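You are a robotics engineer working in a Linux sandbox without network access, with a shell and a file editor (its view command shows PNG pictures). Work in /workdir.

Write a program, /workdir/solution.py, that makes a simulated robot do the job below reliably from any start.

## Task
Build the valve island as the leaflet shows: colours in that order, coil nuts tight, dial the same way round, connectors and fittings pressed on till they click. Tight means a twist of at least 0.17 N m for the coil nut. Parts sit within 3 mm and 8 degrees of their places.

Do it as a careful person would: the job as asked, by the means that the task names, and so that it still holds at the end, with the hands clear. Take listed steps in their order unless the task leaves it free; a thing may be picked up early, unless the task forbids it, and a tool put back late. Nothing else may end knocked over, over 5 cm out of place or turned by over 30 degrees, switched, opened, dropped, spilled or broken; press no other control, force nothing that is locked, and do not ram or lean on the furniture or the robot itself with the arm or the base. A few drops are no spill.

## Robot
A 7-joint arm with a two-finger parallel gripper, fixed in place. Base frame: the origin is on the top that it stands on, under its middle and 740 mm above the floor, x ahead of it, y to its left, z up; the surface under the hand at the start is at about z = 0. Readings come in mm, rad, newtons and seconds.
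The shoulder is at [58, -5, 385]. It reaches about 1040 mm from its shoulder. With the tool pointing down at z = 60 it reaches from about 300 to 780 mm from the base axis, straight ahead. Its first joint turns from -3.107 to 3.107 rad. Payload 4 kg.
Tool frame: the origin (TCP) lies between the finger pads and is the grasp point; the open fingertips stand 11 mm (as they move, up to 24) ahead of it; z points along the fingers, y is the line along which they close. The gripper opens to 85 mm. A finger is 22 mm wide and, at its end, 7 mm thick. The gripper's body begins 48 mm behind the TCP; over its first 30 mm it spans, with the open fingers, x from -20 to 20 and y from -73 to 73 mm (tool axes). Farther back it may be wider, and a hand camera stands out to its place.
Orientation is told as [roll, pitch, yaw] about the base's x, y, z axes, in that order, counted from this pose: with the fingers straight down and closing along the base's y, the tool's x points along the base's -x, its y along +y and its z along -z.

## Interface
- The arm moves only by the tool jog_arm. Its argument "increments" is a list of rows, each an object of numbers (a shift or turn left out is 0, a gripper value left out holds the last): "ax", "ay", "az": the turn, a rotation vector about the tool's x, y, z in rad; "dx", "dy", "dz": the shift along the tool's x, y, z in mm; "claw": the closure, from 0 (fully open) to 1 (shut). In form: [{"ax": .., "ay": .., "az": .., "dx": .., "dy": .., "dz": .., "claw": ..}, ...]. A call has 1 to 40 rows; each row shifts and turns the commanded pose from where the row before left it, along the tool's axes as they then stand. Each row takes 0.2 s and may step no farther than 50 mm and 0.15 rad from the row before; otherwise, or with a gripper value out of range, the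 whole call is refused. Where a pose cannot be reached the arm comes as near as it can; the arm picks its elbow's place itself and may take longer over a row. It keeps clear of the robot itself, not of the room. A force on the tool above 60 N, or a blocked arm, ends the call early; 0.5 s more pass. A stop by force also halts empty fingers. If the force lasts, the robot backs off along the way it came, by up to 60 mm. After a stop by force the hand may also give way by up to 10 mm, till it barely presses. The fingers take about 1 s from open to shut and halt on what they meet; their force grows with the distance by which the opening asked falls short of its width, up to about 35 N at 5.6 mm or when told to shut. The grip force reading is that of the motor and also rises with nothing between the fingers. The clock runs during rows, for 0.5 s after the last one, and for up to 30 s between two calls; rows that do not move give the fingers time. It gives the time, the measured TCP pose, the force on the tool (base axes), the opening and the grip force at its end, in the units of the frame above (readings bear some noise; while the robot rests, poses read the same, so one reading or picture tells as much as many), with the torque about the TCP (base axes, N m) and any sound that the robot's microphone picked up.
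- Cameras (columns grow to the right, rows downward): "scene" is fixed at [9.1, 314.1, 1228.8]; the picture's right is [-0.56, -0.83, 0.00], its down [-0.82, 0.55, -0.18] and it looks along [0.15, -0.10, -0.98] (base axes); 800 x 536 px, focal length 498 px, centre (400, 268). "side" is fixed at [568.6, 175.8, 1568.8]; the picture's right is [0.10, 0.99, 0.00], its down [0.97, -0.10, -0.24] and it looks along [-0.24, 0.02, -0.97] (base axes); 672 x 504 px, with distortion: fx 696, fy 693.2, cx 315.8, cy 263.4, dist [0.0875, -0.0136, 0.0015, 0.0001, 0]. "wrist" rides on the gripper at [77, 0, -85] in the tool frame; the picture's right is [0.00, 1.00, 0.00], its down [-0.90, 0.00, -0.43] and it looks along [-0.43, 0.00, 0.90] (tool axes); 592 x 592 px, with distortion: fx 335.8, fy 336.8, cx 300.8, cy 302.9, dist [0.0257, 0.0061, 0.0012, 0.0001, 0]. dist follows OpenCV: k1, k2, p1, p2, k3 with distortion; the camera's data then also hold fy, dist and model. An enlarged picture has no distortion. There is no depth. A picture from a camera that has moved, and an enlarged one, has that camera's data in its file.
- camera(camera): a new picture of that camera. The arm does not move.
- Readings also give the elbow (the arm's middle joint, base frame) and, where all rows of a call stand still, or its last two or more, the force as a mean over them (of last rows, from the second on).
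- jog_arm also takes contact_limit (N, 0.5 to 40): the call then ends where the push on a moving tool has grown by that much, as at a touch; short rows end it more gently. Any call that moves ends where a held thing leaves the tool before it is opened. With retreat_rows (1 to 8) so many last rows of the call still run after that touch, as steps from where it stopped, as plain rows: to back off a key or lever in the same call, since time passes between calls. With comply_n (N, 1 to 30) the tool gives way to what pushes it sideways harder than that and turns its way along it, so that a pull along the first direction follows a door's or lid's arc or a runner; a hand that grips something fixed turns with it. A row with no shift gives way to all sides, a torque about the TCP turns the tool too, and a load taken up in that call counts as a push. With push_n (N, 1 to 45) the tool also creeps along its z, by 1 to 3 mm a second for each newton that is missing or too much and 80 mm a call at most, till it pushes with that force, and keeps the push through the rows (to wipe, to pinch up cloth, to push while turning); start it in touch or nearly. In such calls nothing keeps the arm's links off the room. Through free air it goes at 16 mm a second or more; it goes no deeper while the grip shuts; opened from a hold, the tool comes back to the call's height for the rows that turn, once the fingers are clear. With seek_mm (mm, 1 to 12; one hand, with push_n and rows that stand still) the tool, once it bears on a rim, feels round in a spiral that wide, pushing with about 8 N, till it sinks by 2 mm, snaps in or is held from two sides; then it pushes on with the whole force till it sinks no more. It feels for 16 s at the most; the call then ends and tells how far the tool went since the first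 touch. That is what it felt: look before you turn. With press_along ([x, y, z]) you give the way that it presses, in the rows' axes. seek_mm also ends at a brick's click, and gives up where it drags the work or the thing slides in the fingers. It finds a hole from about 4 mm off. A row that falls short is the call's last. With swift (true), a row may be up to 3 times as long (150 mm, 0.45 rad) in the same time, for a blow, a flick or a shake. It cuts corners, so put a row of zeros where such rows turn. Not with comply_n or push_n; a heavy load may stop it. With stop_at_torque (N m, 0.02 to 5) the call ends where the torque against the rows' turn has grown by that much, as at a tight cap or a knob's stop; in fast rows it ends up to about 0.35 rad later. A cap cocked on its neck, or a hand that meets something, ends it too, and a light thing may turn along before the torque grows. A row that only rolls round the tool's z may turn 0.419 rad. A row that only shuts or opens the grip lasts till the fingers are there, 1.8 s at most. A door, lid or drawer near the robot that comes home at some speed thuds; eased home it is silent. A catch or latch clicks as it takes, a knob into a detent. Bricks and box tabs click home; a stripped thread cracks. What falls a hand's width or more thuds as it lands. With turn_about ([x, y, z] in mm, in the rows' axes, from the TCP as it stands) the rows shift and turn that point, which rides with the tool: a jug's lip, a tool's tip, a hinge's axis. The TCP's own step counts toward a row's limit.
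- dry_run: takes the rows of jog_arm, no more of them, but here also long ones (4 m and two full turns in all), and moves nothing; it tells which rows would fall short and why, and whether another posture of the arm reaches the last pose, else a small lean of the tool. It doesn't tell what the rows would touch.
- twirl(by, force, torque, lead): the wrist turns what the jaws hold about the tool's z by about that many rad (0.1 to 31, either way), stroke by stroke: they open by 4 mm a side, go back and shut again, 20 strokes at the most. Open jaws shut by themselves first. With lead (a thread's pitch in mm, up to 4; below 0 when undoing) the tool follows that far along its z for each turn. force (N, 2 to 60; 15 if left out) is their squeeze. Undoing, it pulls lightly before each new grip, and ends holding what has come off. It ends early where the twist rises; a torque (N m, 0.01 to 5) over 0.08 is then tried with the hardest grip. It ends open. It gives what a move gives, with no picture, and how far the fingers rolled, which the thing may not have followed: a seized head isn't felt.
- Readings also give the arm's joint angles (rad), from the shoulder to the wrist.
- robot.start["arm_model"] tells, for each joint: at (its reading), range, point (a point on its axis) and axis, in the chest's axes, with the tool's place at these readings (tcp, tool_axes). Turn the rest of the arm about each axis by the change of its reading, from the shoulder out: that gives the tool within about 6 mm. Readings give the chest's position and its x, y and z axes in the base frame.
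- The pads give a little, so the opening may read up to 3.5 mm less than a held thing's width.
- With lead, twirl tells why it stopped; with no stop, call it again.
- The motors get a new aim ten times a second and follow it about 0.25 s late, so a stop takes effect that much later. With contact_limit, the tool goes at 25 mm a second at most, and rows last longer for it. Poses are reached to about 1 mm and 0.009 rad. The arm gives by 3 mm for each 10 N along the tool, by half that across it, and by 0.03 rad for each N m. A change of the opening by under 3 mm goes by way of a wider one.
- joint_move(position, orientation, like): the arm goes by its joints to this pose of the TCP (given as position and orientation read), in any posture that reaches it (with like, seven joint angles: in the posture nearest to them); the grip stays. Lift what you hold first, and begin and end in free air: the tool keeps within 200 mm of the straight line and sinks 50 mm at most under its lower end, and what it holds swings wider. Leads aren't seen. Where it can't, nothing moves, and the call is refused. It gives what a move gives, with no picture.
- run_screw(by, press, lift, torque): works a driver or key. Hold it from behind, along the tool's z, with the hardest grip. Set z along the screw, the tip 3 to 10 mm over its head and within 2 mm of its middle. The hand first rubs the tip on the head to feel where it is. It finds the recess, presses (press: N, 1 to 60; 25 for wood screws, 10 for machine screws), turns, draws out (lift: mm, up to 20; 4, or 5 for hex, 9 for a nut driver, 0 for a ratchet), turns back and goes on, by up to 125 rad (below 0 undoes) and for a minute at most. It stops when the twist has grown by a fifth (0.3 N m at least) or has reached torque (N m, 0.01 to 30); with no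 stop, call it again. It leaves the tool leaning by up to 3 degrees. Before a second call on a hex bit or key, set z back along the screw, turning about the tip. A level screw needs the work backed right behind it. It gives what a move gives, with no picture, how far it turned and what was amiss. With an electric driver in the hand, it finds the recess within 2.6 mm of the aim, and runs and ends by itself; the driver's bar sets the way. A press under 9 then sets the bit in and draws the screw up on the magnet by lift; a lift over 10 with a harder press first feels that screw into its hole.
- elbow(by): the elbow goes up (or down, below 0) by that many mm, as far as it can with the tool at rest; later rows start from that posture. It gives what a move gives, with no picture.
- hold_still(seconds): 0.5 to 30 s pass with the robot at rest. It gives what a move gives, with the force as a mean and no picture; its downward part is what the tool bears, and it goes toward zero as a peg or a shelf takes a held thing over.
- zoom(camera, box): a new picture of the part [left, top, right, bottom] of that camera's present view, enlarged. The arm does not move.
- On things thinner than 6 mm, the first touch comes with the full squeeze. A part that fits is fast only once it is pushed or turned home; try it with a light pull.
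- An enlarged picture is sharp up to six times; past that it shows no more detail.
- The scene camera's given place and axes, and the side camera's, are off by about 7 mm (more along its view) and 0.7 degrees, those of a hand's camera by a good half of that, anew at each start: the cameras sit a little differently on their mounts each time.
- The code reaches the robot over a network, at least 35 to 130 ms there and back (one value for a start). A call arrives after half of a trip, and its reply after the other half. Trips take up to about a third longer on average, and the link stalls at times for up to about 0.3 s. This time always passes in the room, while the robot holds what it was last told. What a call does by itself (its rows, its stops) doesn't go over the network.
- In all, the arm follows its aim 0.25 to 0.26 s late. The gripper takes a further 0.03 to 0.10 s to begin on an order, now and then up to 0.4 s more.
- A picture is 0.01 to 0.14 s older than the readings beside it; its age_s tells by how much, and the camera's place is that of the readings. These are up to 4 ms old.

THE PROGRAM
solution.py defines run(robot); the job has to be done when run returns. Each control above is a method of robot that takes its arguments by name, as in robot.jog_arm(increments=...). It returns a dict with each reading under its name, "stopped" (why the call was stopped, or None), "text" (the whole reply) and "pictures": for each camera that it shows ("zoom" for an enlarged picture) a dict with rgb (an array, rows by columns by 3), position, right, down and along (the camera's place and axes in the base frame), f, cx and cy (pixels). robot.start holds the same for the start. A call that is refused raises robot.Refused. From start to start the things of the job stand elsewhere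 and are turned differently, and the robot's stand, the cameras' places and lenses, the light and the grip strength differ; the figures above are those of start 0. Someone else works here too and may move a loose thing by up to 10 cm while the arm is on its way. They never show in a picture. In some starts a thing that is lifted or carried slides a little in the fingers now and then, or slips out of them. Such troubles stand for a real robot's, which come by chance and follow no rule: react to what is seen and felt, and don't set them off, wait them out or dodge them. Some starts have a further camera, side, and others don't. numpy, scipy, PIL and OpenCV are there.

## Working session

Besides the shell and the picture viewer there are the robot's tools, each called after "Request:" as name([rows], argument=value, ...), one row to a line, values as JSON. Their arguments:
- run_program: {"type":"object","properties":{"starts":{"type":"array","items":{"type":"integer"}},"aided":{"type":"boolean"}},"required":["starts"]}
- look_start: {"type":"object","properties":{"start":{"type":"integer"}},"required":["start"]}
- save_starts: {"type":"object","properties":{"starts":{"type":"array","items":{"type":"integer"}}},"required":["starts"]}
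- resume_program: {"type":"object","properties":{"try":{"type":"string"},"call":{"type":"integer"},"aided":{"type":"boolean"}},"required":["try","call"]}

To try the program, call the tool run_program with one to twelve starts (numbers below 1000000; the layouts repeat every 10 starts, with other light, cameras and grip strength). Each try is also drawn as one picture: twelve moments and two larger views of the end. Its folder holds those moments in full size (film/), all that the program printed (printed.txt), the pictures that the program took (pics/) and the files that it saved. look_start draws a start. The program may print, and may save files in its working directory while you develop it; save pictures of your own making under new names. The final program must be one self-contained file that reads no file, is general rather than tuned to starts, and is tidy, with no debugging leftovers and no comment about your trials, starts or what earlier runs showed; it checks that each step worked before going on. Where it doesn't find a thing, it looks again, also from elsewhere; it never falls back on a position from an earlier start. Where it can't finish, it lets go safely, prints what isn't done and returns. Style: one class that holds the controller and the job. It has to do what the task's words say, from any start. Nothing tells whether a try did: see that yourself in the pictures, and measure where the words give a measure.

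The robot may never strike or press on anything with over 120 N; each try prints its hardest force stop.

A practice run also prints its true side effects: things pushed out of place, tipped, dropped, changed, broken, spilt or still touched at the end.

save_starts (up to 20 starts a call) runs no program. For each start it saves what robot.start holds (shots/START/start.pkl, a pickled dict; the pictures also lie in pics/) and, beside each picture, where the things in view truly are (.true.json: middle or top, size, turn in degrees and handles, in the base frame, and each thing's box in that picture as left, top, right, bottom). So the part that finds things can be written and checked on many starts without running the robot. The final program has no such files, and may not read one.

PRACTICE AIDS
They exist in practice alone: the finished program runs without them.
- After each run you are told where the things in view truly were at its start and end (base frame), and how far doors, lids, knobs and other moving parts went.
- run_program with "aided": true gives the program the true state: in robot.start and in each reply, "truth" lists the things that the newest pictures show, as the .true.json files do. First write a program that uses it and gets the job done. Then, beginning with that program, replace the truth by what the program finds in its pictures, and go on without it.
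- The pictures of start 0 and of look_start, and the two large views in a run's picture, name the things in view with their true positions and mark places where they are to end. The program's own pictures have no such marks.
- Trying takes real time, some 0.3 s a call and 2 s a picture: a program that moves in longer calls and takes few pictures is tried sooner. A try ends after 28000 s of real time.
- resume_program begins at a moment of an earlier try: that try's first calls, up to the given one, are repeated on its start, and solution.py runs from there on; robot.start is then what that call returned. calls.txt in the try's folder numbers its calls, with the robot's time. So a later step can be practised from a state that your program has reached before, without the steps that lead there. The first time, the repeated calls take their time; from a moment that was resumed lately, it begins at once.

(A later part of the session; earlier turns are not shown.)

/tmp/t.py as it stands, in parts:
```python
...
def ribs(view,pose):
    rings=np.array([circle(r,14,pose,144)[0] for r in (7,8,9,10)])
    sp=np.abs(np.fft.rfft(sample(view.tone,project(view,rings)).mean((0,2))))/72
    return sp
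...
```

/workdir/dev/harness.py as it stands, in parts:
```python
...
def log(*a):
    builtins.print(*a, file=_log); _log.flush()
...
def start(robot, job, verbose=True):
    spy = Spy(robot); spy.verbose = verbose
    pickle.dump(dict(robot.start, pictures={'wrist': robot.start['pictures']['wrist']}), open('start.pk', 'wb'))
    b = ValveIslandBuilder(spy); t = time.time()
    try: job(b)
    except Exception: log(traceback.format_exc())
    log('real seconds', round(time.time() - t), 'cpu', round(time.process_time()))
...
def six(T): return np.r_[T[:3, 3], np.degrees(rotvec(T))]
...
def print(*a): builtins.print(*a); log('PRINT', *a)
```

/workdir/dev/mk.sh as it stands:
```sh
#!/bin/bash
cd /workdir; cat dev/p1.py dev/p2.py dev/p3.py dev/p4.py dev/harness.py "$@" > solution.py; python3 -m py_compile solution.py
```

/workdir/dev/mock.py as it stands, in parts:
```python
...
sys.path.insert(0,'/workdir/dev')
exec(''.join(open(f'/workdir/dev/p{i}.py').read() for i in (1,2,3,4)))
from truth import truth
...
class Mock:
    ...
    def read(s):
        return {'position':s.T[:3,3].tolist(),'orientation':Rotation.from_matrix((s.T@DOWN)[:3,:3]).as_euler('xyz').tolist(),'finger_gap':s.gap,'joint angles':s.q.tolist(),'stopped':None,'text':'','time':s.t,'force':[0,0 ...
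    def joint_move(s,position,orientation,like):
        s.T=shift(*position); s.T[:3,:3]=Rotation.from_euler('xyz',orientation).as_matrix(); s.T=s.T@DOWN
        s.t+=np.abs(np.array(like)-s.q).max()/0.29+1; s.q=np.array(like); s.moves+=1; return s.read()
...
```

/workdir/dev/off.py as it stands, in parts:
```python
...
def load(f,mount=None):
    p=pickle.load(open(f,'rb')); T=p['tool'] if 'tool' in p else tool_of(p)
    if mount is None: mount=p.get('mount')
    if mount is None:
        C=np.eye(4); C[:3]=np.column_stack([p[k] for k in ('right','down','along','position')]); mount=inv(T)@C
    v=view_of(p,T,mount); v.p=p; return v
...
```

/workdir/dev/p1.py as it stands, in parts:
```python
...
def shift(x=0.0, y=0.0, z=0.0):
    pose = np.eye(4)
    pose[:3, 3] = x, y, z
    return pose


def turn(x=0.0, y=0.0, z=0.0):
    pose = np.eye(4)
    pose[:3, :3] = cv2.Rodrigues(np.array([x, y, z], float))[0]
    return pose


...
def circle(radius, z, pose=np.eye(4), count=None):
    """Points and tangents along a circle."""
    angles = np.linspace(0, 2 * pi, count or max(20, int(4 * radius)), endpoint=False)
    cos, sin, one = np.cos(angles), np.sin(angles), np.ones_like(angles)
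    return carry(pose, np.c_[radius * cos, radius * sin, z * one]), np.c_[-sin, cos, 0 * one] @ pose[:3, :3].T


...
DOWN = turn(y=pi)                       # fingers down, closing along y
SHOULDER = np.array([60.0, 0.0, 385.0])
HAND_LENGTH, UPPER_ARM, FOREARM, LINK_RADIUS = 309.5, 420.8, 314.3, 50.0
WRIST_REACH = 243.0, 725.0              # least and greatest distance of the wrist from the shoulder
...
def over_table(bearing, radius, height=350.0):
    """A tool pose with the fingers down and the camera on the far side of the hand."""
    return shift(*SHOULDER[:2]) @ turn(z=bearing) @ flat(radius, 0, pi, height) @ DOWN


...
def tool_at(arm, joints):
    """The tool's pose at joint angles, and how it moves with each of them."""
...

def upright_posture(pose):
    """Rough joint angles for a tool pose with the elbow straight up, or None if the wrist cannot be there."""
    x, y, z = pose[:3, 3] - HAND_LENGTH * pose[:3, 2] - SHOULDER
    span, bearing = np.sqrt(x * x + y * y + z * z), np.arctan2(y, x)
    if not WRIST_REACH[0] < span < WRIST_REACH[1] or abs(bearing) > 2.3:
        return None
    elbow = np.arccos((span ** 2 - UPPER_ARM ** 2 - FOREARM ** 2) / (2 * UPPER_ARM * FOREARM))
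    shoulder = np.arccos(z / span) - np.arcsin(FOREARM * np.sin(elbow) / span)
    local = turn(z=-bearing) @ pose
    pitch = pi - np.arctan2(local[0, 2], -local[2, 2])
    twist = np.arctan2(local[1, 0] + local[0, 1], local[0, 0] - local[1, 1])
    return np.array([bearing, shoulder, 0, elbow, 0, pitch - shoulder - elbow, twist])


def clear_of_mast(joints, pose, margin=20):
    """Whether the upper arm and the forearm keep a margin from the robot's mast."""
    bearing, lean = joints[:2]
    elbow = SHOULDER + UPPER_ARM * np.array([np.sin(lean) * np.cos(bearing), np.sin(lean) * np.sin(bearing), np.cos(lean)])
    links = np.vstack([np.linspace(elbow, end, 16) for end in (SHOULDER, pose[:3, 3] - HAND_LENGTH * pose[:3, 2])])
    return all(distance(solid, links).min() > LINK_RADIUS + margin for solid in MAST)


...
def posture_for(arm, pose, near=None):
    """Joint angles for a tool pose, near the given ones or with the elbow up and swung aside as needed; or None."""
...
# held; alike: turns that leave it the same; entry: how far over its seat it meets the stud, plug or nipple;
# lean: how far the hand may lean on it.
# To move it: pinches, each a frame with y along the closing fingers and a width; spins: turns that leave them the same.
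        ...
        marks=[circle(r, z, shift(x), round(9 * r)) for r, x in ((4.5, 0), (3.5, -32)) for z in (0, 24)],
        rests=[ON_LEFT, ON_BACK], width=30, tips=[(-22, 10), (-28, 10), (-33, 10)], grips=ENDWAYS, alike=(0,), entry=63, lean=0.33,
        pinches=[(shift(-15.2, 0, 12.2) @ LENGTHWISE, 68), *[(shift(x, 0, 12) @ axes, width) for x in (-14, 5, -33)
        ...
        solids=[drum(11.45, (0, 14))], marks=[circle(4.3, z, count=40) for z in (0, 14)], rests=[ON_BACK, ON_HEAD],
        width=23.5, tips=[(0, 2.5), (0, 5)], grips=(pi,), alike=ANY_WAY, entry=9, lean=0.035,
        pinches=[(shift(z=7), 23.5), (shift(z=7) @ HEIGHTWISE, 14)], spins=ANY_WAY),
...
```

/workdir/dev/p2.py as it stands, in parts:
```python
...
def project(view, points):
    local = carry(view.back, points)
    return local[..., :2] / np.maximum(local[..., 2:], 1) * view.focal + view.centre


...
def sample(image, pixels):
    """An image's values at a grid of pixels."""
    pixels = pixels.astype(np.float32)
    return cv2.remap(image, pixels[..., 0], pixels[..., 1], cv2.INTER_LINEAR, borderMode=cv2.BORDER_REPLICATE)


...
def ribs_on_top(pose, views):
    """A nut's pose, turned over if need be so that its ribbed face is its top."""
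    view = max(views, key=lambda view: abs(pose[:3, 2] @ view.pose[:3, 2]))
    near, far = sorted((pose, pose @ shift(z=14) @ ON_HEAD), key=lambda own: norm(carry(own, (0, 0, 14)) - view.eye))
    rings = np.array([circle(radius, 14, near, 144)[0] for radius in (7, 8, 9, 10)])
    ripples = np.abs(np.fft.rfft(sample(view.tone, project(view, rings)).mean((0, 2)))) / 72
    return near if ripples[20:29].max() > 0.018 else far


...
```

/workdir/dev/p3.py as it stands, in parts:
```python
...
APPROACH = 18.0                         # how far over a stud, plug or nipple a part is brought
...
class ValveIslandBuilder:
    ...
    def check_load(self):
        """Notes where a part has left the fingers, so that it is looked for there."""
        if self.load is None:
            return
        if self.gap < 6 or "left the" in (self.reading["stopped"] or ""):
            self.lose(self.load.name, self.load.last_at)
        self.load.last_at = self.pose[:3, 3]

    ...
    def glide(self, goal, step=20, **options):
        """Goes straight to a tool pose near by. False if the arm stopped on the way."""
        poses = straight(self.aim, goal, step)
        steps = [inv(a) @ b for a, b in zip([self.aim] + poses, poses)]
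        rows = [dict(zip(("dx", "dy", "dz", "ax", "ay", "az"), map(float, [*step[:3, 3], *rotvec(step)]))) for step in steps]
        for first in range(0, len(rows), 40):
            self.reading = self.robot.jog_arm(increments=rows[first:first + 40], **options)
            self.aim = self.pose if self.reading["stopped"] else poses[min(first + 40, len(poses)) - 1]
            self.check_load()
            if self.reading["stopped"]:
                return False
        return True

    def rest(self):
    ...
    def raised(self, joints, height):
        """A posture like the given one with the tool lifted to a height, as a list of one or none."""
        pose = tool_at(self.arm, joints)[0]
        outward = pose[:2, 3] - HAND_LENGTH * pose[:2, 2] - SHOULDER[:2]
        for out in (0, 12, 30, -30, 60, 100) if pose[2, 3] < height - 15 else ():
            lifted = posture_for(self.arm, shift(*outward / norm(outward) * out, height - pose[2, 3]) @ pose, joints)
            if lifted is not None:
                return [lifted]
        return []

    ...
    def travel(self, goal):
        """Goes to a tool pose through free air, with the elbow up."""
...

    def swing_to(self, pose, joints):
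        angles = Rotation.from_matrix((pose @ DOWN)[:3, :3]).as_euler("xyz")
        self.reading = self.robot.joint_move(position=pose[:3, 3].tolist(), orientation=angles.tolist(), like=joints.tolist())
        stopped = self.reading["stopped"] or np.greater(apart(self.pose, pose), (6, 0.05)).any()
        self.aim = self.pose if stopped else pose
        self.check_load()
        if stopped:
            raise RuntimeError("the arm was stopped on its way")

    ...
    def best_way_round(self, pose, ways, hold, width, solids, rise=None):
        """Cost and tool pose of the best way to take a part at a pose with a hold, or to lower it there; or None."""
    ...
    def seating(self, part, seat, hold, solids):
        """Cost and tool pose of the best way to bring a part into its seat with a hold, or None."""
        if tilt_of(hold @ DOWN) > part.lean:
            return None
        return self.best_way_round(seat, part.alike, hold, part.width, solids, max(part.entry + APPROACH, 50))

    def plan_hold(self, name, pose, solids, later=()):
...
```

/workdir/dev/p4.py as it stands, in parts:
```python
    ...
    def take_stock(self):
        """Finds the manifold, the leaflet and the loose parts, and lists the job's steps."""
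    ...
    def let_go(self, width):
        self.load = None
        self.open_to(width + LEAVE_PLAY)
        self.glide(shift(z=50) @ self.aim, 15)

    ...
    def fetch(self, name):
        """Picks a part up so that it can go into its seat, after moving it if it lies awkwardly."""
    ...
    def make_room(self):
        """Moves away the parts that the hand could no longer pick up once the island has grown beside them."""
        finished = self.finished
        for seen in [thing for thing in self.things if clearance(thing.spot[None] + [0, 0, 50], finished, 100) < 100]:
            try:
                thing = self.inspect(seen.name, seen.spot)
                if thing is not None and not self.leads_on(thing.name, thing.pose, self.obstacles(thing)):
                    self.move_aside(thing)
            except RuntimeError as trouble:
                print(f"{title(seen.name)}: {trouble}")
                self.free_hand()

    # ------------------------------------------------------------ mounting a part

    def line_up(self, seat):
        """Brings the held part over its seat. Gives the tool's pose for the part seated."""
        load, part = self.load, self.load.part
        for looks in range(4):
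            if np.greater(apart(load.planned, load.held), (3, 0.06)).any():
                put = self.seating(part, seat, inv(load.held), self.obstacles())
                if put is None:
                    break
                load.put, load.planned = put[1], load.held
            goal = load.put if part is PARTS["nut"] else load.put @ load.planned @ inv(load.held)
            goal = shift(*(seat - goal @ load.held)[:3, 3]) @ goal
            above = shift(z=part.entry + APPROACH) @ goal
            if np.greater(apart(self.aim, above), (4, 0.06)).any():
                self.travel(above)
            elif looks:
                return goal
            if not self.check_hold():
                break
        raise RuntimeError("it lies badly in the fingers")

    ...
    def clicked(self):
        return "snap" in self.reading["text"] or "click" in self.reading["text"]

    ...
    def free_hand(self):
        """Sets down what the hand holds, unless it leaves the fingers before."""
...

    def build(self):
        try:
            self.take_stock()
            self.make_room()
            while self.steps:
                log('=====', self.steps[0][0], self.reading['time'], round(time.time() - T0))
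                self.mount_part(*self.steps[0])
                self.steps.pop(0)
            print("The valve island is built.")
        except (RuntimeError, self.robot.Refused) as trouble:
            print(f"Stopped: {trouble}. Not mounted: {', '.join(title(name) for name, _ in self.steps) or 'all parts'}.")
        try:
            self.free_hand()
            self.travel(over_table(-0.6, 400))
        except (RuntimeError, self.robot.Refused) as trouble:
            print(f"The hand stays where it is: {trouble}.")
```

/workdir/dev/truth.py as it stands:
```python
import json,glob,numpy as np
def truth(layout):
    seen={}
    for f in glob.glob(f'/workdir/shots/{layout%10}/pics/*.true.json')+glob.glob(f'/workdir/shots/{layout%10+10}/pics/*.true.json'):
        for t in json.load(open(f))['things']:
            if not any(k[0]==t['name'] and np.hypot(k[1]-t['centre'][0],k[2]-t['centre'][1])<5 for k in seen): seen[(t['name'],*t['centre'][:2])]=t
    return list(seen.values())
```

View /tmp/m.png

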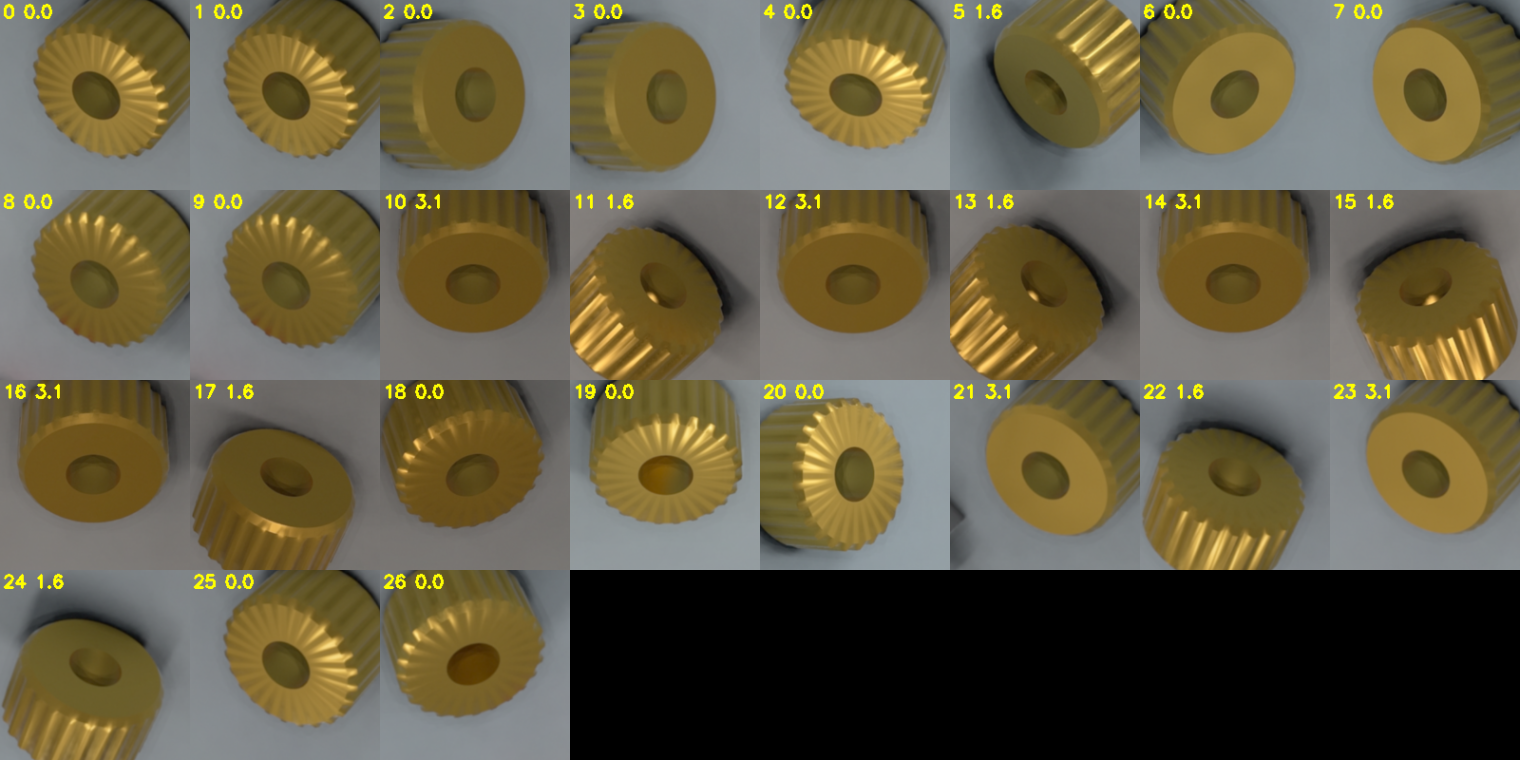

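```bash
cd /workdir; cat > /tmp/r2.py <<'E'
import pickle,numpy as np
np.set_printoptions(precision=1,suppress=True,linewidth=200)
D=pickle.load(open('/tmp/ribs.pk','rb')); rib={0,1,4,8,9,11,13,15,18,19,20,22,25,26}
print(np.arange(5.5,12,0.5))
for i in sorted(range(len(D)),key=lambda i:i in rib):
    S=D[i][3].mean(-1); F=np.abs(np.fft.rfft(S,axis=1))/144
    a=np.sqrt((F[:,23:28]**2).sum(1))*1000
    m=np.abs(np.fft.rfft(S[4:9].mean(0)))/144
    print(i,i in rib,a, round(1000*np.sqrt((m[23:28]**2).sum()),1), round(1000*m[23:28].max(),1), 23+m[23:28].argmax())
E
python3 /tmp/r2.py
```

```text
[ 5.5  6.   6.5  7.   7.5  8.   8.5  9.   9.5 10.  10.5 11.  11.5]
2 False [ 2.3  2.5  5.3  4.2  3.5  2.4  3.9  2.6  3.3  3.   2.3  8.2 29.4] 1.7 1.4 24
3 False [ 3.2  1.6  1.9  3.2  4.2  2.8  3.   3.1  2.8  2.2  2.4 11.8 20.7] 1.6 0.9 26
5 False [3.3 4.6 5.1 2.9 3.9 4.6 3.7 3.1 2.7 6.6 8.9 7.9 9.3] 2.1 1.3 26
6 False [ 1.4  2.   2.9  1.9  2.2  2.4  2.7  2.1  2.3  2.3  2.2 13.  23.5] 1.1 0.8 24
7 False [ 2.9  1.6  1.6  2.9  1.6  2.4  1.6  1.9  2.1  2.   1.9  7.4 26.4] 1.0 0.8 23
10 False [ 5.5  5.5  4.8  3.6  3.5  4.5  4.   3.8  2.2  3.9  4.7 12.6 18.6] 1.5 1.2 23
12 False [ 4.8  4.1  4.3  4.1  4.6  5.6  4.6  6.   4.3  3.5  2.3 14.7 21.5] 2.4 2.0 23
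14 False [ 3.4  5.   3.8  5.   3.2  4.8  2.   4.6  4.4  3.4  4.1 12.4 20. ] 1.8 1.5 24
16 False [ 6.6  4.6  2.8  2.2  4.   4.   4.3  3.7  4.7  3.9  4.6 13.6 21.8] 2.2 1.6 27
17 False [ 3.9  5.1  4.1  4.1  3.   4.5  3.   3.9  3.   4.3  7.4 25.7 16.5] 1.0 0.6 26
21 False [ 2.   2.3  2.2  3.2  1.8  2.1  3.2  2.3  1.8  3.1  2.8  8.3 18.9] 0.9 0.6 27
23 False [ 2.4  3.4  2.   2.1  1.9  2.8  1.9  1.8  2.9  2.1  1.8  4.8 20.2] 1.2 0.9 24
24 False [ 2.5  3.1  3.   5.2  2.3  2.4  4.5  4.4  4.   3.4 11.4 16.  40. ] 1.6 1.0 24
0 True [ 56.   85.9 112.8 139.2 157.9 171.1 177.9 177.7 173.  172.9 179.6 222.9 319.6] 170.9 106.3 25
1 True [ 56.5  85.9 113.5 137.7 157.1 170.  176.8 177.4 176.6 173.6 176.8 237.2 316.8] 170.9 107.6 25
4 True [ 61.6  93.1 125.6 156.1 176.6 191.5 197.8 200.2 194.8 188.8 187.3 207.7 284.8] 191.6 128.1 25
8 True [ 14.9  20.1  27.2  37.3  50.2  68.7  87.8 110.8 137.1 160.8 176.8 269.1 302.1] 90.0 63.8 25
9 True [ 16.3  21.4  27.6  34.   50.   66.7  87.6 109.1 140.3 161.2 177.4 269.2 297.3] 90.1 57.4 25
11 True [ 6.5  9.7 10.4 10.1 12.8 17.3 18.8 17.1 19.  31.1 36.1 92.9 63.9] 13.5 9.2 26
13 True [ 3.8  7.9 13.9 14.4 10.7 17.2 16.8 11.7 20.9 30.  40.  60.  81.3] 8.9 5.7 24
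15 True [ 8.9 13.4 10.1  7.  12.9 15.3 21.6 21.1 12.1 15.2 16.7 51.6 50.3] 15.1 8.9 26
18 True [  6.3   8.7  14.3  18.2  23.7  28.3  33.3  46.5  63.2  90.2 112.9 176.6 152.6] 36.3 23.2 25
19 True [ 42.2  66.4  94.  126.6 156.2 184.2 204.1 213.3 213.2 201.5 184.4 244.  266.6] 193.5 124.6 25
20 True [ 52.9  80.1 109.  134.9 155.7 170.6 177.  174.7 165.6 157.2 152.1 182.9 305.3] 168.0 108.3 25
22 True [ 8.4 10.   7.9  8.1 11.3 14.6 19.3 21.3 16.3 11.6 28.3 53.4 56.7] 15.5 12.8 25
25 True [ 42.6  67.7  93.8 120.7 146.2 164.9 181.1 188.  188.6 185.9 185.7 205.9 295.9] 173.4 106.1 25
26 True [  6.2   8.3  15.3  21.3  29.1  39.5  53.3  71.8  98.5 126.8 158.3 202.7 161. ] 57.1 34.4 25
```

```bash
cd /workdir
cat > dev/e7.py <<'E'
def job(b):
    b.unseen=[]
    b.glide(shift(z=60) @ b.aim, 40)
    def go(q, tag, like=True):
        q=np.array(q,float); pose=tool_at(b.arm,q)[0]
        try:
            b.swing_to(pose,q); log('ok',tag,np.array(b.reading['joint angles'])); return True
        except b.robot.Refused as e: log('no',tag); return False
        except RuntimeError as e: log('stopped',tag,e); return False
    off=np.array([-1.1,0,0,0,0,0,0])
    def tangle():
        for q in ([1.09,0.39,0.18,2.40,0.1,0.2,-1.0],[1.09,0.39,0.1,2.40,-0.3,-0.1,-0.6],[0.8,0.45,-0.3,2.40,-0.9,-0.3,-0.1],[0.5,0.5,-0.7,2.40,-1.4,-0.6,0.3],[0.24,0.55,-1.04,2.40,-1.78,-0.76,0.75],[-0.11,0.38,-1.36,2.32,-2.32,-0.84,1.32]):
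            go(q+off,'tangle')
    b.travel(over_table(0,380))
    tangle()
    here=b.pose; q0=np.array(b.reading['joint angles']); q1=posture_for(b.arm,here); log('canon',q1)
    for n in (12,):
        for q in np.linspace(q0,q1,n+1)[1:]:
            log(six(tool_at(b.arm,q)[0]@DOWN)); go(q,f'step{n}')
    b.travel(over_table(0,380))
    tangle()
    for n in (2,3,4,6):
        q0=np.array(b.reading['joint angles'])
        ok=go(q0+(q1-q0)/n,f'first of {n}')
        if ok: break
    log('home without like')
    for pose in (over_table(0,380),):
        angles = Rotation.from_matrix((pose @ DOWN)[:3, :3]).as_euler("xyz")
        try: b.reading=b.robot.joint_move(position=pose[:3, 3].tolist(), orientation=angles.tolist())
        except b.robot.Refused: pass
def run(robot): start(robot, job)
E
dev/mk.sh dev/e7.py
```

```text
(no output)
```

Request:
run_program(starts=[0])

```text
start 0: the program ran to its end; ended at 68 s after 29 calls; force stops 0; side effects: none; picture: runs/028_start0/film.png
truly, at the start (base frame, mm): valve body middle [174.0, 583.0, 12.0], turned 109.0 degrees; solenoid coil middle [76.0, 306.0, 15.0], turned -141.0 degrees; valve body middle [519.0, 460.0, 12.0], turned -158.0 degrees; solenoid coil middle [365.0, 431.0, 15.0], turned -114.0 degrees; valve body middle [306.0, 654.0, 12.0], turned 171.0 degrees; solenoid coil middle [218.0, 440.0, 15.0], turned -40.0 degrees; valve body middle [373.0, 524.0, 12.0], turned -28.0 degrees; solenoid coil middle [424.0, 684.0, 15.0], turned 15.0 degrees; coil nut middle [379.0, -239.0, 7.0], turned 104.0 degrees; coil connector middle [178.0, 146.0, 13.0], turned -12.0 degrees; coil nut middle [489.0, -114.0, 7.0], turned -155.0 degrees; coil connector middle [68.0, -192.0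, 13.0], turned 30.0 degrees; coil nut middle [222.0, -257.0, 7.0], turned 163.0 degrees; coil connector middle [407.0, -49.0, 13.0], turned -68.0 degrees; coil nut middle [322.0, -290.0, 7.0], turned 68.0 degrees; coil connector middle [157.0, -175.0, 13.0], turned 78.0 degrees
truly, at the end (base frame, mm): valve body middle [174.0, 583.0, 12.0], turned 109.0 degrees; solenoid coil middle [76.0, 306.0, 15.0], turned -141.0 degrees; valve body middle [519.0, 460.0, 12.0], turned -158.0 degrees; solenoid coil middle [365.0, 431.0, 15.0], turned -114.0 degrees; valve body middle [306.0, 654.0, 12.0], turned 171.0 degrees; solenoid coil middle [218.0, 440.0, 15.0], turned -40.0 degrees; valve body middle [373.0, 524.0, 12.0], turned -28.0 degrees; solenoid coil middle [424.0, 684.0, 15.0], turned 15.0 degrees; coil nut middle [379.0, -239.0, 7.0], turned 104.0 degrees; coil connector middle [178.0, 146.0, 13.0], turned -12.0 degrees; coil nut middle [489.0, -114.0, 7.0], turned -155.0 degrees; coil connector middle [68.0, -192.0, 13.0], turned 30.0 degrees; coil nut middle [222.0, -257.0, 7.0], turned 163.0 degrees; coil connector middle [407.0, -49.0, 13.0], turned -68.0 degrees; coil nut middle [322.0, -290.0, 7.0], turned 68.0 degrees; coil connector middle [157.0, -175.0, 13.0], turned 78.0 degrees
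```

```bash
cd /workdir; sed -E 's/ T \[[^]]*\]//; s/ +/ /g; s/, /,/g; s/F \[[^]]*\] gap [0-9. ]*//; s/\{.position.*like.: //' runs/028_start0/log.txt | grep -vE "^ [0-9]+ joint" | cut -c1-200
```

```text
 1 jog_arm 2 t 1.0 [512.5,67.5,360.1] [0.0,-0.002,0.0] q [-0.48,0.61,-1.07,1.49,0.54,1.36,2.52] 
ok tangle [ 0. 0.39 0.19 2.4 0.07 0.2 -0.96]
ok tangle [-0.01 0.39 0.1 2.4 -0.29 -0.09 -0.61]
ok tangle [-0.27 0.45 -0.27 2.4 -0.87 -0.28 -0.13]
ok tangle [-0.56 0.48 -0.63 2.41 -1.37 -0.56 0.28]
ok tangle [-0.83 0.52 -0.98 2.4 -1.79 -0.72 0.76]
ok tangle [-1.21 0.38 -1.36 2.32 -2.32 -0.84 1.31]
canon [-0.08 0.09 0.04 2.35 0.32 0.6 -1.25]
[ 385.61 -101.39 268.47 -24.57 4.97 112.53]
ok step12 [-1.1 0.34 -1.22 2.32 -2.12 -0.71 1.13]
[ 433.67 -102.12 279.84 -33.75 -0.23 110.42]
ok step12 [-1. 0.32 -1.11 2.32 -1.9 -0.6 0.9 ]
[472.37 -89.58 292.04 -40.03 -6.79 109.71]
ok step12 [-0.89 0.29 -0.97 2.33 -1.67 -0.46 0.68]
[498.86 -67.13 301.45 -43.13 -13.72 110.35]
ok step12 [-0.83 0.28 -0.89 2.33 -1.45 -0.36 0.47]
[511.43 -39.65 305.52 -43.06 -19.93 112.11]
ok step12 [-0.69 0.24 -0.72 2.33 -1.19 -0.22 0.21]
[509.81 -12.81 303.19 -40.18 -24.42 114.62]
ok step12 [-0.67 0.24 -0.69 2.34 -1. -0.13 0.03]
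[495.15 7.82 294.95 -35.14 -26.33 117.38]
ok step12 [-0.58 0.22 -0.58 2.34 -0.85 -0.01 -0.11]
[469.89 17.56 282.78 -28.89 -25.11 119.8 ]
ok step12 [-0.46 0.19 -0.44 2.34 -0.57 0.12 -0.39]
[437.31 13.25 269.76 -22.53 -20.63 121.29]
ok step12 [-0.35 0.16 -0.3 2.35 -0.37 0.23 -0.57]
[401.1 -6.32 259.58 -17.17 -13.16 121.35]
ok step12 [-0.22 0.14 -0.14 2.34 -0.15 0.37 -0.79]
[364.89 -40.37 256.01 -13.76 -3.36 119.62]
ok step12 [-0.14 0.11 -0.04 2.35 0.08 0.48 -1.01]
[331.8 -86.3 262.3 -12.99 7.88 115.94]
ok step12 [-0.08 0.09 0.03 2.34 0.33 0.61 -1.25]
ok tangle [-0. 0.39 0.19 2.4 0.07 0.2 -0.96]
ok tangle [ 0.01 0.39 0.12 2.4 -0.31 -0.09 -0.6 ]
ok tangle [-0.27 0.45 -0.26 2.4 -0.87 -0.28 -0.13]
ok tangle [-0.55 0.48 -0.63 2.4 -1.38 -0.56 0.28]
ok tangle [-0.82 0.52 -0.98 2.4 -1.8 -0.72 0.77]
ok tangle [-1.2 0.38 -1.36 2.32 -2.31 -0.85 1.31]
ok first of 2 [-0.64 0.24 -0.66 2.33 -1.04 -0.12 0.07]
home without like
real seconds 42 cpu 1
```

```bash
cd /workdir; grep -B3 -A9 "REFUSED 719" runs/027_start60/log.txt | sed -E 's/ T \[[^]]*\]//; s/ +/ /g; s/, /,/g; s/F \[[^]]*\]//; s/([0-9]\.[0-9]{2})[0-9]+/\1/g' | cut -c1-230;  grep -B2 -A2 "REFUSED" runs/024_start59/log.txt | sed -E 's/ T \[[^]]*\]//; s/ +/ /g; s/, /,/g; s/F \[[^]]*\]//; s/([0-9]\.[0-9]{2})[0-9]+/\1/g' | cut -c1-230; grep -c REFUSED runs/023*/log.txt runs/018*/log.txt | tr '\n' ' '; grep -h -B1 -A1 "REFUSED" runs/023*/log.txt | sed -E 's/ T \[[^]]*\]//; s/ +/ /g; s/, /,/g; s/F \[[^]]*\]//; s/([0-9]\.[0-9]{2})[0-9]+/\1/g' | cut -c1-200 | head -30
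```

```text
 716 jog_arm 1 t 1408.0 [265.3,-286.2,27.6] [0.00,-0.78,0.06]  gap 23.5 34.8 q [-2.18,1.41,-0.72,2.23,-0.04,-0.08,-1.14] 
 717 jog_arm 5 t 1409.5 [223.5,-289.8,70.3] [0.00,-0.78,0.06]  gap 23.2 34.3 q [-2.31,1.27,-0.75,2.26,-0.04,0.08,-1.13] 
 718 joint_move 0 t 1411.1 [223.4,-290.1,89.7] [0.00,-0.78,0.06]  gap 23.2 35.3 q [-2.32,1.22,-0.78,2.27,-0.07,0.11,-1.15] dq 0.01 
 REFUSED 719 joint_move {'position': [293.15,-308.72,90.00],'orientation': [-4.47e-06,0.78,2.87],'like': [-1.87,1.12,-0.49,2.45,0.59,-0.61,0.88]} it found no way there; nothing moved
 720 joint_move 0 t 1413.0 [223.6,-290.6,209.8] [0.0,-0.78,0.06]  gap 23.2 34.8 q [-2.41,0.87,-0.96,2.29,-0.28,0.38,-1.19] dq 0.08 
 REFUSED 721 joint_move {'position': [293.16,-308.72,209.99],'orientation': [1.25e-05,0.78,2.87],'like': [-2.09,0.76,-0.85,2.46,0.74,-0.26,0.46]} it found no way there; nothing moved
 REFUSED 722 joint_move {'position': [293.16,-308.72,209.99],'orientation': [1.25e-05,0.78,2.87],'like': [-2.09,0.76,-0.85,2.46,0.74,-0.26,0.46]} it found no way there; nothing moved
 723 joint_move 0 t 1415.5 [223.6,-291.4,320.3] [-0.00,-0.78,0.06]  gap 23.2 35.5 q [-2.52,0.49,-1.03,2.18,-0.52,0.79,-1.14] dq 0.05 
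 REFUSED 724 joint_move {'position': [293.16,-308.72,319.99],'orientation': [-2.80e-06,0.78,2.87],'like': [-2.50,0.68,-1.49,2.33,0.31,0.21,0.67]} it found no way there; nothing moved
 725 joint_move 0 t 1418.8 [209.0,-294.9,195.2] [-0.23,-0.34,0.98]  gap 23.2 34.5 q [-1.83,0.54,-0.48,2.16,-0.3,0.6,-0.53] dq 0.04 
 726 joint_move 0 t 1421.5 [192.2,-336.0,129.7] [-0.00,-0.00,1.94]  gap 23.2 34.6 q [-1.2,0.61,0.0,2.14,-0.01,0.39,0.01] dq 0.01 
 727 joint_move 0 t 1425.9 [293.4,-308.8,130.0] [0.00,0.78,2.88]  gap 23.2 35.2 q [-1.9,0.99,-0.56,2.48,0.63,-0.53,0.76] dq 0.01 
 728 joint_move 0 t 1427.2 [293.3,-308.3,67.6] [0.0,0.78,2.87]  gap 23.2 35.1 q [-1.85,1.19,-0.46,2.43,0.6,-0.66,0.91] dq 0.03 
 793 jog_arm 5 t 1597.6 [179.7,-53.8,81.5] [0.00,0.58,0.39]  gap 30.1 36.1 q [0.27,0.91,0.32,2.41,-0.1,0.4,-2.64] 
 794 joint_move 0 t 1599.5 [180.6,-53.8,130.0] [0.00,0.58,0.39]  gap 30.1 35.9 q [0.33,0.74,0.4,2.42,-0.06,0.56,-2.64] dq 0.01 
 REFUSED 795 joint_move {'position': [239.43,-174.87,71.80],'orientation': [0.06,0.01,1.43],'like': [-0.66,0.74,0.07,2.45,0.16,-0.00,-1.15]} it found no way there; nothing moved
 796 joint_move 0 t 1601.4 [180.7,-53.8,209.7] [0.00,0.58,0.39]  gap 30.1 35.4 q [0.43,0.48,0.52,2.39,0.04,0.87,-2.68] dq 0.01 
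 797 joint_move 0 t 1604.8 [216.8,-139.5,160.0] [0.21,0.18,1.09]  gap 30.1 35.7 q [-0.34,0.46,0.18,2.42,0.22,0.49,-1.77] dq 0.01 
runs/023_start41/log.txt:0 runs/023_start43/log.txt:0 runs/023_start44/log.txt:0 runs/023_start45/log.txt:0 runs/023_start46/log.txt:3 runs/023_start47/log.txt:0 runs/023_start48/log.txt:0 runs/023_start49/log.txt:2 runs/018_start40/log.txt:0 runs/018_start41/log.txt:0 runs/018_start42/log.txt:0 runs/018_start43/log.txt:0 runs/018_start44/log.txt:0 runs/018_start45/log.txt:0 runs/018_start46/log.txt:0 runs/018_start47/log.txt:0 runs/018_start48/log.txt:0 runs/018_start49/log.txt:0  562 joint_move 0 t 1140.6 [220.1,-309.1,210.6] [0.0,0.78,1.30]  gap 29.9 37.7 q [-0.52,0.56,-0.12,2.53,-1.48,-0.84,0.09] dq 0.06 
 REFUSED 563 joint_move {'position': [461.09,-403.80,141.00],'orientation': [-0.46,-0.26,1.03],'like': [-1.14,0.81,-0.19,1.78,-0.91,0.37,-0.30]} it found no way there; nothing moved
 REFUSED 564 joint_move {'position': [450.56,-401.32,120.39],'orientation': [-0.42,-0.24,1.03],'like': [-1.12,0.84,-0.16,1.79,-0.90,0.35,-0.28]} it found no way there; nothing moved
 565 joint_move 0 t 1144.5 [219.3,-309.2,260.5] [-0.00,0.78,1.29]  gap 29.9 38.1 q [-0.52,0.36,-0.12,2.48,-1.72,-0.83,0.42] dq 0.01 
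 REFUSED 566 joint_move {'position': [494.80,-432.07,233.02],'orientation': [-0.64,-0.20,1.12],'like': [-1.12,0.68,-0.16,1.75,-1.03,0.43,-0.16]} it found no way there; nothing moved
 567 joint_move 0 t 1152.0 [217.5,-322.7,89.8] [0.00,0.0,2.02]  gap 29.9 37.5 q [-1.11,0.72,0.01,2.16,-0.02,0.27,0.02] dq 0.02 
--
 99 jog_arm 6 t 191.4 [149.5,-249.0,90.7] [-0.00,0.00,1.83]  gap 19.0 25.6 q [-1.24,0.67,-0.01,2.46,0.34,0.01,-0.42] 
 REFUSED 100 joint_move {'position': [190.05,-334.77,106.7],'orientation': [-0.28,0.56,2.61],'like': [-2.23,1.00,-0.71,2.21,-0.17,0.17,1.49]} it found no way there; nothing moved
 101 joint_move 0 t 194.5 [148.9,-247.9,130.3] [-0.00,0.00,1.83]  gap 19.0 25.1 q [-1.33,0.53,-0.12,2.45,0.32,0.18,-0.4] dq 0.03 
 REFUSED 102 joint_move {'position': [190.05,-334.77,129.99],'orientation': [-0.28,0.56,2.61],'like': [-2.25,0.93,-0.74,2.21,-0.19,0.23,1.47]} it found no way there; nothing moved
 103 joint_move 0 t 196.4 [148.6,-247.5,210.5] [0.0,0.00,1.82]  gap 19.0 25.1 q [-1.38,0.26,-0.17,2.36,0.09,0.52,-0.18] dq 0.03 
```

```bash
cd /workdir; cat > /tmp/ed.py <<'E'
import re
def sub(f,a,b,n=1):
    s=open(f).read(); assert s.count(a)>=1,(f,a); assert n==0 or s.count(a)==n,(f,a,s.count(a)); open(f,'w').write(s.replace(a,b))
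E
cat > /tmp/e1.py <<'E'
exec(open('/tmp/ed.py').read())
p1,p2,p3,p4=[f'/workdir/dev/p{i}.py' for i in (1,2,3,4)]
sub(p1,'''def upright_posture(pose):
    """Rough joint angles for a tool pose with the elbow straight up, or None if the wrist cannot be there."""
    x, y, z = pose[:3, 3] - HAND_LENGTH * pose[:3, 2] - SHOULDER
''','''def wrist_at(pose):
    return pose[:3, 3] - HAND_LENGTH * pose[:3, 2]


def slack_at(pose):
    """How much nearer to the shoulder the wrist could come than it is at a tool pose."""
    return norm(wrist_at(pose) - SHOULDER) - WRIST_REACH[0]


def upright_posture(pose):
    """Rough joint angles for a tool pose with the elbow straight up, or None if the wrist cannot be there."""
    x, y, z = wrist_at(pose) - SHOULDER
''')
sub(p1,"(SHOULDER, pose[:3, 3] - HAND_LENGTH * pose[:3, 2])]","(SHOULDER, wrist_at(pose))]")
sub(p3,"outward = pose[:2, 3] - HAND_LENGTH * pose[:2, 2] - SHOULDER[:2]","outward = (wrist_at(pose) - SHOULDER)[:2]")
sub(p1,"# lean: how far the hand may lean on it.","# lean: how far the hand may lean on it; slack: how far the wrist keeps from the end of its reach at the seat.")
sub(p1,"lean=0.33","lean=0.4, slack=20",0)
sub(p1,"lean=0.035","lean=0.035, slack=0")
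sub(p3,'''        return self.best_way_round(seat, part.alike, hold, part.width, solids, max(part.entry + APPROACH, 50))
''','''        ways = [way for way in part.alike if slack_at(seat @ turn(z=way) @ hold) > part.slack]
        return self.best_way_round(seat, ways, hold, part.width, solids, max(part.entry + APPROACH, 50))
''')
sub(p4,'''            above = shift(z=part.entry + APPROACH) @ goal
            if np''','''            above = shift(z=part.entry + APPROACH) @ goal
            if slack_at(goal) < part.slack - 12:
                break
            if np''')
sub(p3,'''    def swing_to(self, pose, joints):
        angles = Rotation.from_matrix((pose @ DOWN)[:3, :3]).as_euler("xyz")
        self.reading = self.robot.joint_move(position=pose[:3, 3].tolist(), orientation=angles.tolist(), like=joints.tolist())
''','''    def swing_to(self, pose, joints, halvings=3):
        """Goes to a tool pose in a given posture. A swing that the arm refuses is asked for in two halves."""
        angles = Rotation.from_matrix((pose @ DOWN)[:3, :3]).as_euler("xyz")
        try:
            self.reading = self.robot.joint_move(position=pose[:3, 3].tolist(), orientation=angles.tolist(), like=joints.tolist())
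        except self.robot.Refused:
            if not halvings:
                raise
            halfway = (joints + self.reading["joint angles"]) / 2
            self.swing_to(tool_at(self.arm, halfway)[0], halfway, halvings - 1)
            self.swing_to(pose, joints, halvings - 1)
''')
sub(p4,'''            self.check_load()
            if not self.clicked():
''','''            self.check_load()
            if norm((self.pose - goal)[:2, 3]) > 6:
                return False
            if not self.clicked():
''')
sub(p2,'''    rings = np.array([circle(radius, 14, near, 144)[0] for radius in (7, 8, 9, 10)])
    ripples = np.abs(np.fft.rfft(sample(view.tone, project(view, rings)).mean((0, 2)))) / 72
    return near if ripples[20:29].max() > 0.018 else far
''','''    rings = np.array([circle(radius, 14, near, 288)[0] for radius in (7.5, 8, 8.5, 9, 9.5)])
    ripples = np.fft.rfft(sample(view.tone, project(view, rings)).mean((0, 2))) / 144
    return near if norm(ripples[23:28]) > 0.005 + 0.01 * abs(pose[2, 2]) else far
''')
sub(p4,'''    def build(self):
''','''    def withdraw(self):
        """Empties the hand, if need be onto whatever is below it, and takes it clear of the island."""
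        try:
            self.free_hand()
        except RuntimeError:
            self.glide(shift(z=-self.pose[2, 3]) @ self.aim, 4, contact_limit=3)
            self.let_go(self.gap)
        self.travel(over_table(-0.6, 400))

    def build(self):
''')
sub(p4,'''            self.free_hand()
            self.travel(over_table(-0.6, 400))
        except''','''            self.withdraw()
        except''')
E
python3 /tmp/e1.py; cat dev/tplan.py; cat dev/mock.py
```

```text
exec(open('/workdir/dev/mock.py').read())
def steps_of(b):
    steps=[(("body","red"),shift(0,y,DECK)) for y in STATIONS]
    steps+=[((kind,None),shift(x,y,DECK+z)) for kind,x,z in STACK for y in STATIONS]
    steps+=[((k,None),shift(*n)) for k,n in zip(('silencer','silencer','cap','gauge'),NIPPLES)]
    return [(n,b.island@s) for n,s in steps]
def fake(b):
    r=b.robot
    b.scan=lambda v:None; b.find_walls=lambda v:None; b.picture=lambda:None; b.check_hold=lambda:True
    b.confirm=lambda part,pose,within,t:pose
    def inspect(name,spot,side=(0,0,1),d=6):
        b.look_at(spot,230); t=min(b.things,key=lambda t:norm(t.spot-spot))
        part=PARTS[name[0]]
        rest=min(part.rests,key=lambda rest:norm(rest[2,:3]-t.pose[2,:3]))
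        if len(part.alike)>1 or name[0]=='gauge':
            rest=min(part.rests,key=lambda rest:abs(rest[2,2]-t.pose[2,2])); p=t.pose
            if abs(rest[2,2])<0.99: yaw=np.arctan2(p[1,2],p[0,2])-np.arctan2(rest[1,2],rest[0,2])
            else: yaw=yaw_of(p@inv(rest))
        else: yaw=yaw_of(t.pose@inv(rest))
        b.forget(t); b.things.append(thing_at(name,flat(*t.spot[:2],yaw)@rest)); return b.things[-1]
    b.inspect=inspect
    pick=b.pick
    def picked(thing,take,width,rest):
        r.width=width; b.msg+=f' [{tilt_of(thing.pose):.2f}>{tilt_of(rest):.2f} lean {tilt_of(take@DOWN):.2f} w{width:.0f} at {thing.spot[:2].round()}]'; pick(thing,take,width,rest)
    b.pick=picked; b.msg=''
def main(L):
    b=world(L); b.things=[t for t in b.things if t.spot[0]>-50]; r=b.robot; fake(b)
    b.glide(shift(z=50)@b.aim); t0=time.process_time()
    b.survey(); print(L,'survey moves',r.moves,'t',round(r.t),'cpu',round(time.process_time()-t0,1))
    t0=time.process_time(); b.steps=steps_of(b); b.make_room(); print(L,'made room',r.moves,round(time.process_time()-t0),b.msg)
    for name,seat in steps_of(b):
        part=PARTS[name[0]]; c=[t for t in b.things if t.name==name]
        if not c: print(L,name,'none'); b.steps.pop(0); continue
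        t0=time.process_time(); m0=r.moves; s0=r.t; b.msg=''
        try:
            b.fetch(name)
            goal=b.line_up(seat); b.glide(goal); q=r.q.copy()
            b.let_go(part.width)
            b.mounted+=[moved(s,seat) for s in part.solids]
            if abs(q[6])>2.6 or q[3]>2.515: b.msg+=f' q {q.round(2)}'
        except RuntimeError as e:
            b.msg+=' FAIL '+str(e); b.load=None
        cpu=time.process_time()-t0; b.steps.pop(0)
        if b.msg.count('[')>2 or 'FAIL' in b.msg or cpu>5: print(L,name[0],'moves',r.moves-m0,'t',round(r.t-s0),'cpu',round(cpu,1),b.msg,flush=True)
    print(L,'total moves',r.moves,'t',round(r.t),flush=True)
if __name__=='__main__':
    for L in map(int,sys.argv[1:]): main(L)
import sys,pickle,glob,time
sys.path.insert(0,'/workdir/dev')
exec(''.join(open(f'/workdir/dev/p{i}.py').read() for i in (1,2,3,4)))
from truth import truth
np.set_printoptions(precision=2, suppress=True, linewidth=220)
def six(T): return np.r_[T[:3, 3], np.degrees(rotvec(T))]
def log(*a): pass
def note(*a): pass
ISLAND_Y=[310,210,310,10,210,160,110,310,210,310]
class Mock:
    class Refused(Exception): pass
    def __init__(s,L):
        s.start=pickle.load(open(f'/workdir/shots/{L}/start.pkl','rb')); s.arm=arm_of(s.start)
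        s.q=np.array(s.start['joint angles']); s.gap=85.; s.t=0; s.moves=0
        s.T=shift(*s.start['position']); s.T[:3,:3]=Rotation.from_euler('xyz',s.start['orientation']).as_matrix(); s.T=s.T@DOWN
    def read(s):
        return {'position':s.T[:3,3].tolist(),'orientation':Rotation.from_matrix((s.T@DOWN)[:3,:3]).as_euler('xyz').tolist(),'finger_gap':s.gap,'joint angles':s.q.tolist(),'stopped':None,'text':'','time':s.t,'force':[0,0,0]}
    def joint_move(s,position,orientation,like):
        s.T=shift(*position); s.T[:3,:3]=Rotation.from_euler('xyz',orientation).as_matrix(); s.T=s.T@DOWN
        s.t+=np.abs(np.array(like)-s.q).max()/0.29+1; s.q=np.array(like); s.moves+=1; return s.read()
    def hold_still(s,seconds): s.t+=seconds; return s.read()
    def jog_arm(s,increments,**k):
        for r in increments:
            s.T=s.T@nudge([r.get(k,0) for k in ('dx','dy','dz','ax','ay','az')]); s.t+=0.2
            if 'claw' in r: s.gap=85*(1-r['claw']) if r['claw']<1 else s.width
        q=solve_joints(s.arm,s.T,s.q,[0.6,0.2,1.2,0.2,1,0.2,0.4])
        if q is None: print('   !! glide unreachable')
        else: s.q=q
        return s.read()
def tool_of(p):
    T=shift(*p['tcp']); T[:3,:3]=Rotation.from_euler('xyz',p['ori']).as_matrix(); return T@DOWN
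def fittings_of(L,b):
    import os
    if os.path.exists(f'/tmp/seen{L}.pkl'):
        t,b.on_table=pickle.load(open(f'/tmp/seen{L}.pkl','rb')); return t
    for f in sorted(glob.glob(f'/workdir/runs/009_start2{L}/s?.pkl')):
        p=pickle.load(open(f,'rb')); T=tool_of(p)
        C=np.eye(4); C[:3]=np.column_stack([p[k] for k in ('right','down','along','position')])
        b.robot.T=T; b.reading=b.robot.read(); v=view_of(p,T,inv(T)@C,b.screens()); b.find_walls(v); b.scan(v)
    pickle.dump((b.things,b.on_table),open(f'/tmp/seen{L}.pkl','wb')); return b.things
def world(L):
    b=ValveIslandBuilder(Mock(L)); b.island=flat(302,ISLAND_Y[L],0)
    leaf=pickle.load(open('/workdir/dev/leaflets.pkl','rb'))[L]
    b.unseen=[]; b.leaflet=[moved(s,leaf) for s in LEAFLET_ROOM]; b.mounted=[moved(s,b.island) for s in MANIFOLD]
    T=b.robot.T; seen=fittings_of(L,b); b.robot.T=T; b.reading=b.robot.read()
    things=[]
    for t in truth(L):
        kind={'valve body':'body','solenoid coil':'coil','coil nut':'nut','coil connector':'connector'}.get(t['name'])
        if kind: things.append(thing_at((kind,'red' if kind=='body' else None),flat(*t['centre'][:2],np.radians(t['yaw']+90))@shift(-PARTS[kind].middle[0])))
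    for t in seen:
        if t.name[0] in ('silencer','cap','gauge') and t.unlike[t.name]<3: things.append(thing_at(t.name,flat(*t.spot[:2],1.0)))
    b.things=things; y=ISLAND_Y[L]
    b.walls=[box((far+7,far+400),(-1500,1500),(-20,1500),turn(z=a)) for a,far in ((0,720),(pi/2,y+540),(pi,100),(-pi/2,812-y))]
    b.on_table|=(HANDY_SPOTS[:,0]<690)&(HANDY_SPOTS[:,1]>y-790)&(HANDY_SPOTS[:,1]<y+510)
    return b
```

```bash
cd /workdir; (python3 dev/tplan.py 0 1 2 3 4 > /tmp/tp1.txt 2>&1 &) ; (python3 dev/tplan.py 5 6 7 8 9 > /tmp/tp2.txt 2>&1 &)
cat > dev/e7.py <<'E'
def job(b):
    b.take_stock()
    b.fetch(("connector", None))
    def go(q, tag):
        q=np.array(q,float); pose=tool_at(b.arm,q)[0]
        try:
            b.swing_to(pose,q); log('ok',tag,np.array(b.reading['joint angles'])); return True
        except b.robot.Refused as e: log('no',tag); return False
        except RuntimeError as e: log('stopped',tag,e); return False
    b.travel(over_table(0,380))
    for q in ([1.09,0.39,0.18,2.40,0.1,0.2,-1.0],[1.09,0.39,0.1,2.40,-0.3,-0.1,-0.6],[0.8,0.45,-0.3,2.40,-0.9,-0.3,-0.1],[0.5,0.5,-0.7,2.40,-1.4,-0.6,0.3],[0.24,0.55,-1.04,2.40,-1.78,-0.76,0.75],[-0.11,0.38,-1.36,2.32,-2.32,-0.84,1.32]):
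        go(q,'tangle')
    log('withdraw')
    b.withdraw()
    log('done', b.load)
def run(robot): start(robot, job)
E
dev/mk.sh dev/e7.py
```

```text
(no output)
```

Request:
run_program(starts=[0])

```text
start 0: the program ran to its end; ended at 264 s after 127 calls; force stops 0; side effects: none; picture: runs/029_start0/film.png
truly, at the start (base frame, mm): valve body middle [174.0, 583.0, 12.0], turned 109.0 degrees; solenoid coil middle [76.0, 306.0, 15.0], turned -141.0 degrees; valve body middle [519.0, 460.0, 12.0], turned -158.0 degrees; solenoid coil middle [365.0, 431.0, 15.0], turned -114.0 degrees; valve body middle [306.0, 654.0, 12.0], turned 171.0 degrees; solenoid coil middle [218.0, 440.0, 15.0], turned -40.0 degrees; valve body middle [373.0, 524.0, 12.0], turned -28.0 degrees; solenoid coil middle [424.0, 684.0, 15.0], turned 15.0 degrees; coil nut middle [379.0, -239.0, 7.0], turned 104.0 degrees; coil connector middle [178.0, 146.0, 13.0], turned -12.0 degrees; coil nut middle [489.0, -114.0, 7.0], turned -155.0 degrees; coil connector middle [68.0, -192.0, 13.0], turned 30.0 degrees; coil nut middle [222.0, -257.0, 7.0], turned 163.0 degrees; coil connector middle [407.0, -49.0, 13.0], turned -68.0 degrees; coil nut middle [322.0, -290.0, 7.0], turned 68.0 degrees; coil connector middle [157.0, -175.0, 13.0], turned 78.0 degrees
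truly, at the end (base frame, mm): valve body middle [174.0, 583.0, 12.0], turned 109.0 degrees; solenoid coil middle [76.0, 306.0, 15.0], turned -141.0 degrees; valve body middle [519.0, 460.0, 12.0], turned -158.0 degrees; solenoid coil middle [365.0, 431.0, 15.0], turned -114.0 degrees; valve body middle [306.0, 654.0, 12.0], turned 171.0 degrees; solenoid coil middle [218.0, 440.0, 15.0], turned -40.0 degrees; valve body middle [373.0, 524.0, 12.0], turned -28.0 degrees; solenoid coil middle [424.0, 684.0, 15.0], turned 15.0 degrees; coil nut middle [379.0, -239.0, 7.0], turned 104.0 degrees; coil connector middle [419.0, 35.0, 13.0], turned -90.0 degrees; coil nut middle [489.0, -114.0, 7.0], turned -155.0 degrees; coil connector middle [68.0, -192.0, 13.0], turned 30.0 degrees; coil nut middle [222.0, -257.0, 7.0], turned 163.0 degrees; coil connector middle [407.0, -49.0, 13.0], turned -68.0 degrees; coil nut middle [322.0, -290.0, 7.0], turned 68.0 degrees; coil connector middle [157.0, -175.0, 13.0], turned 78.0 degrees
```

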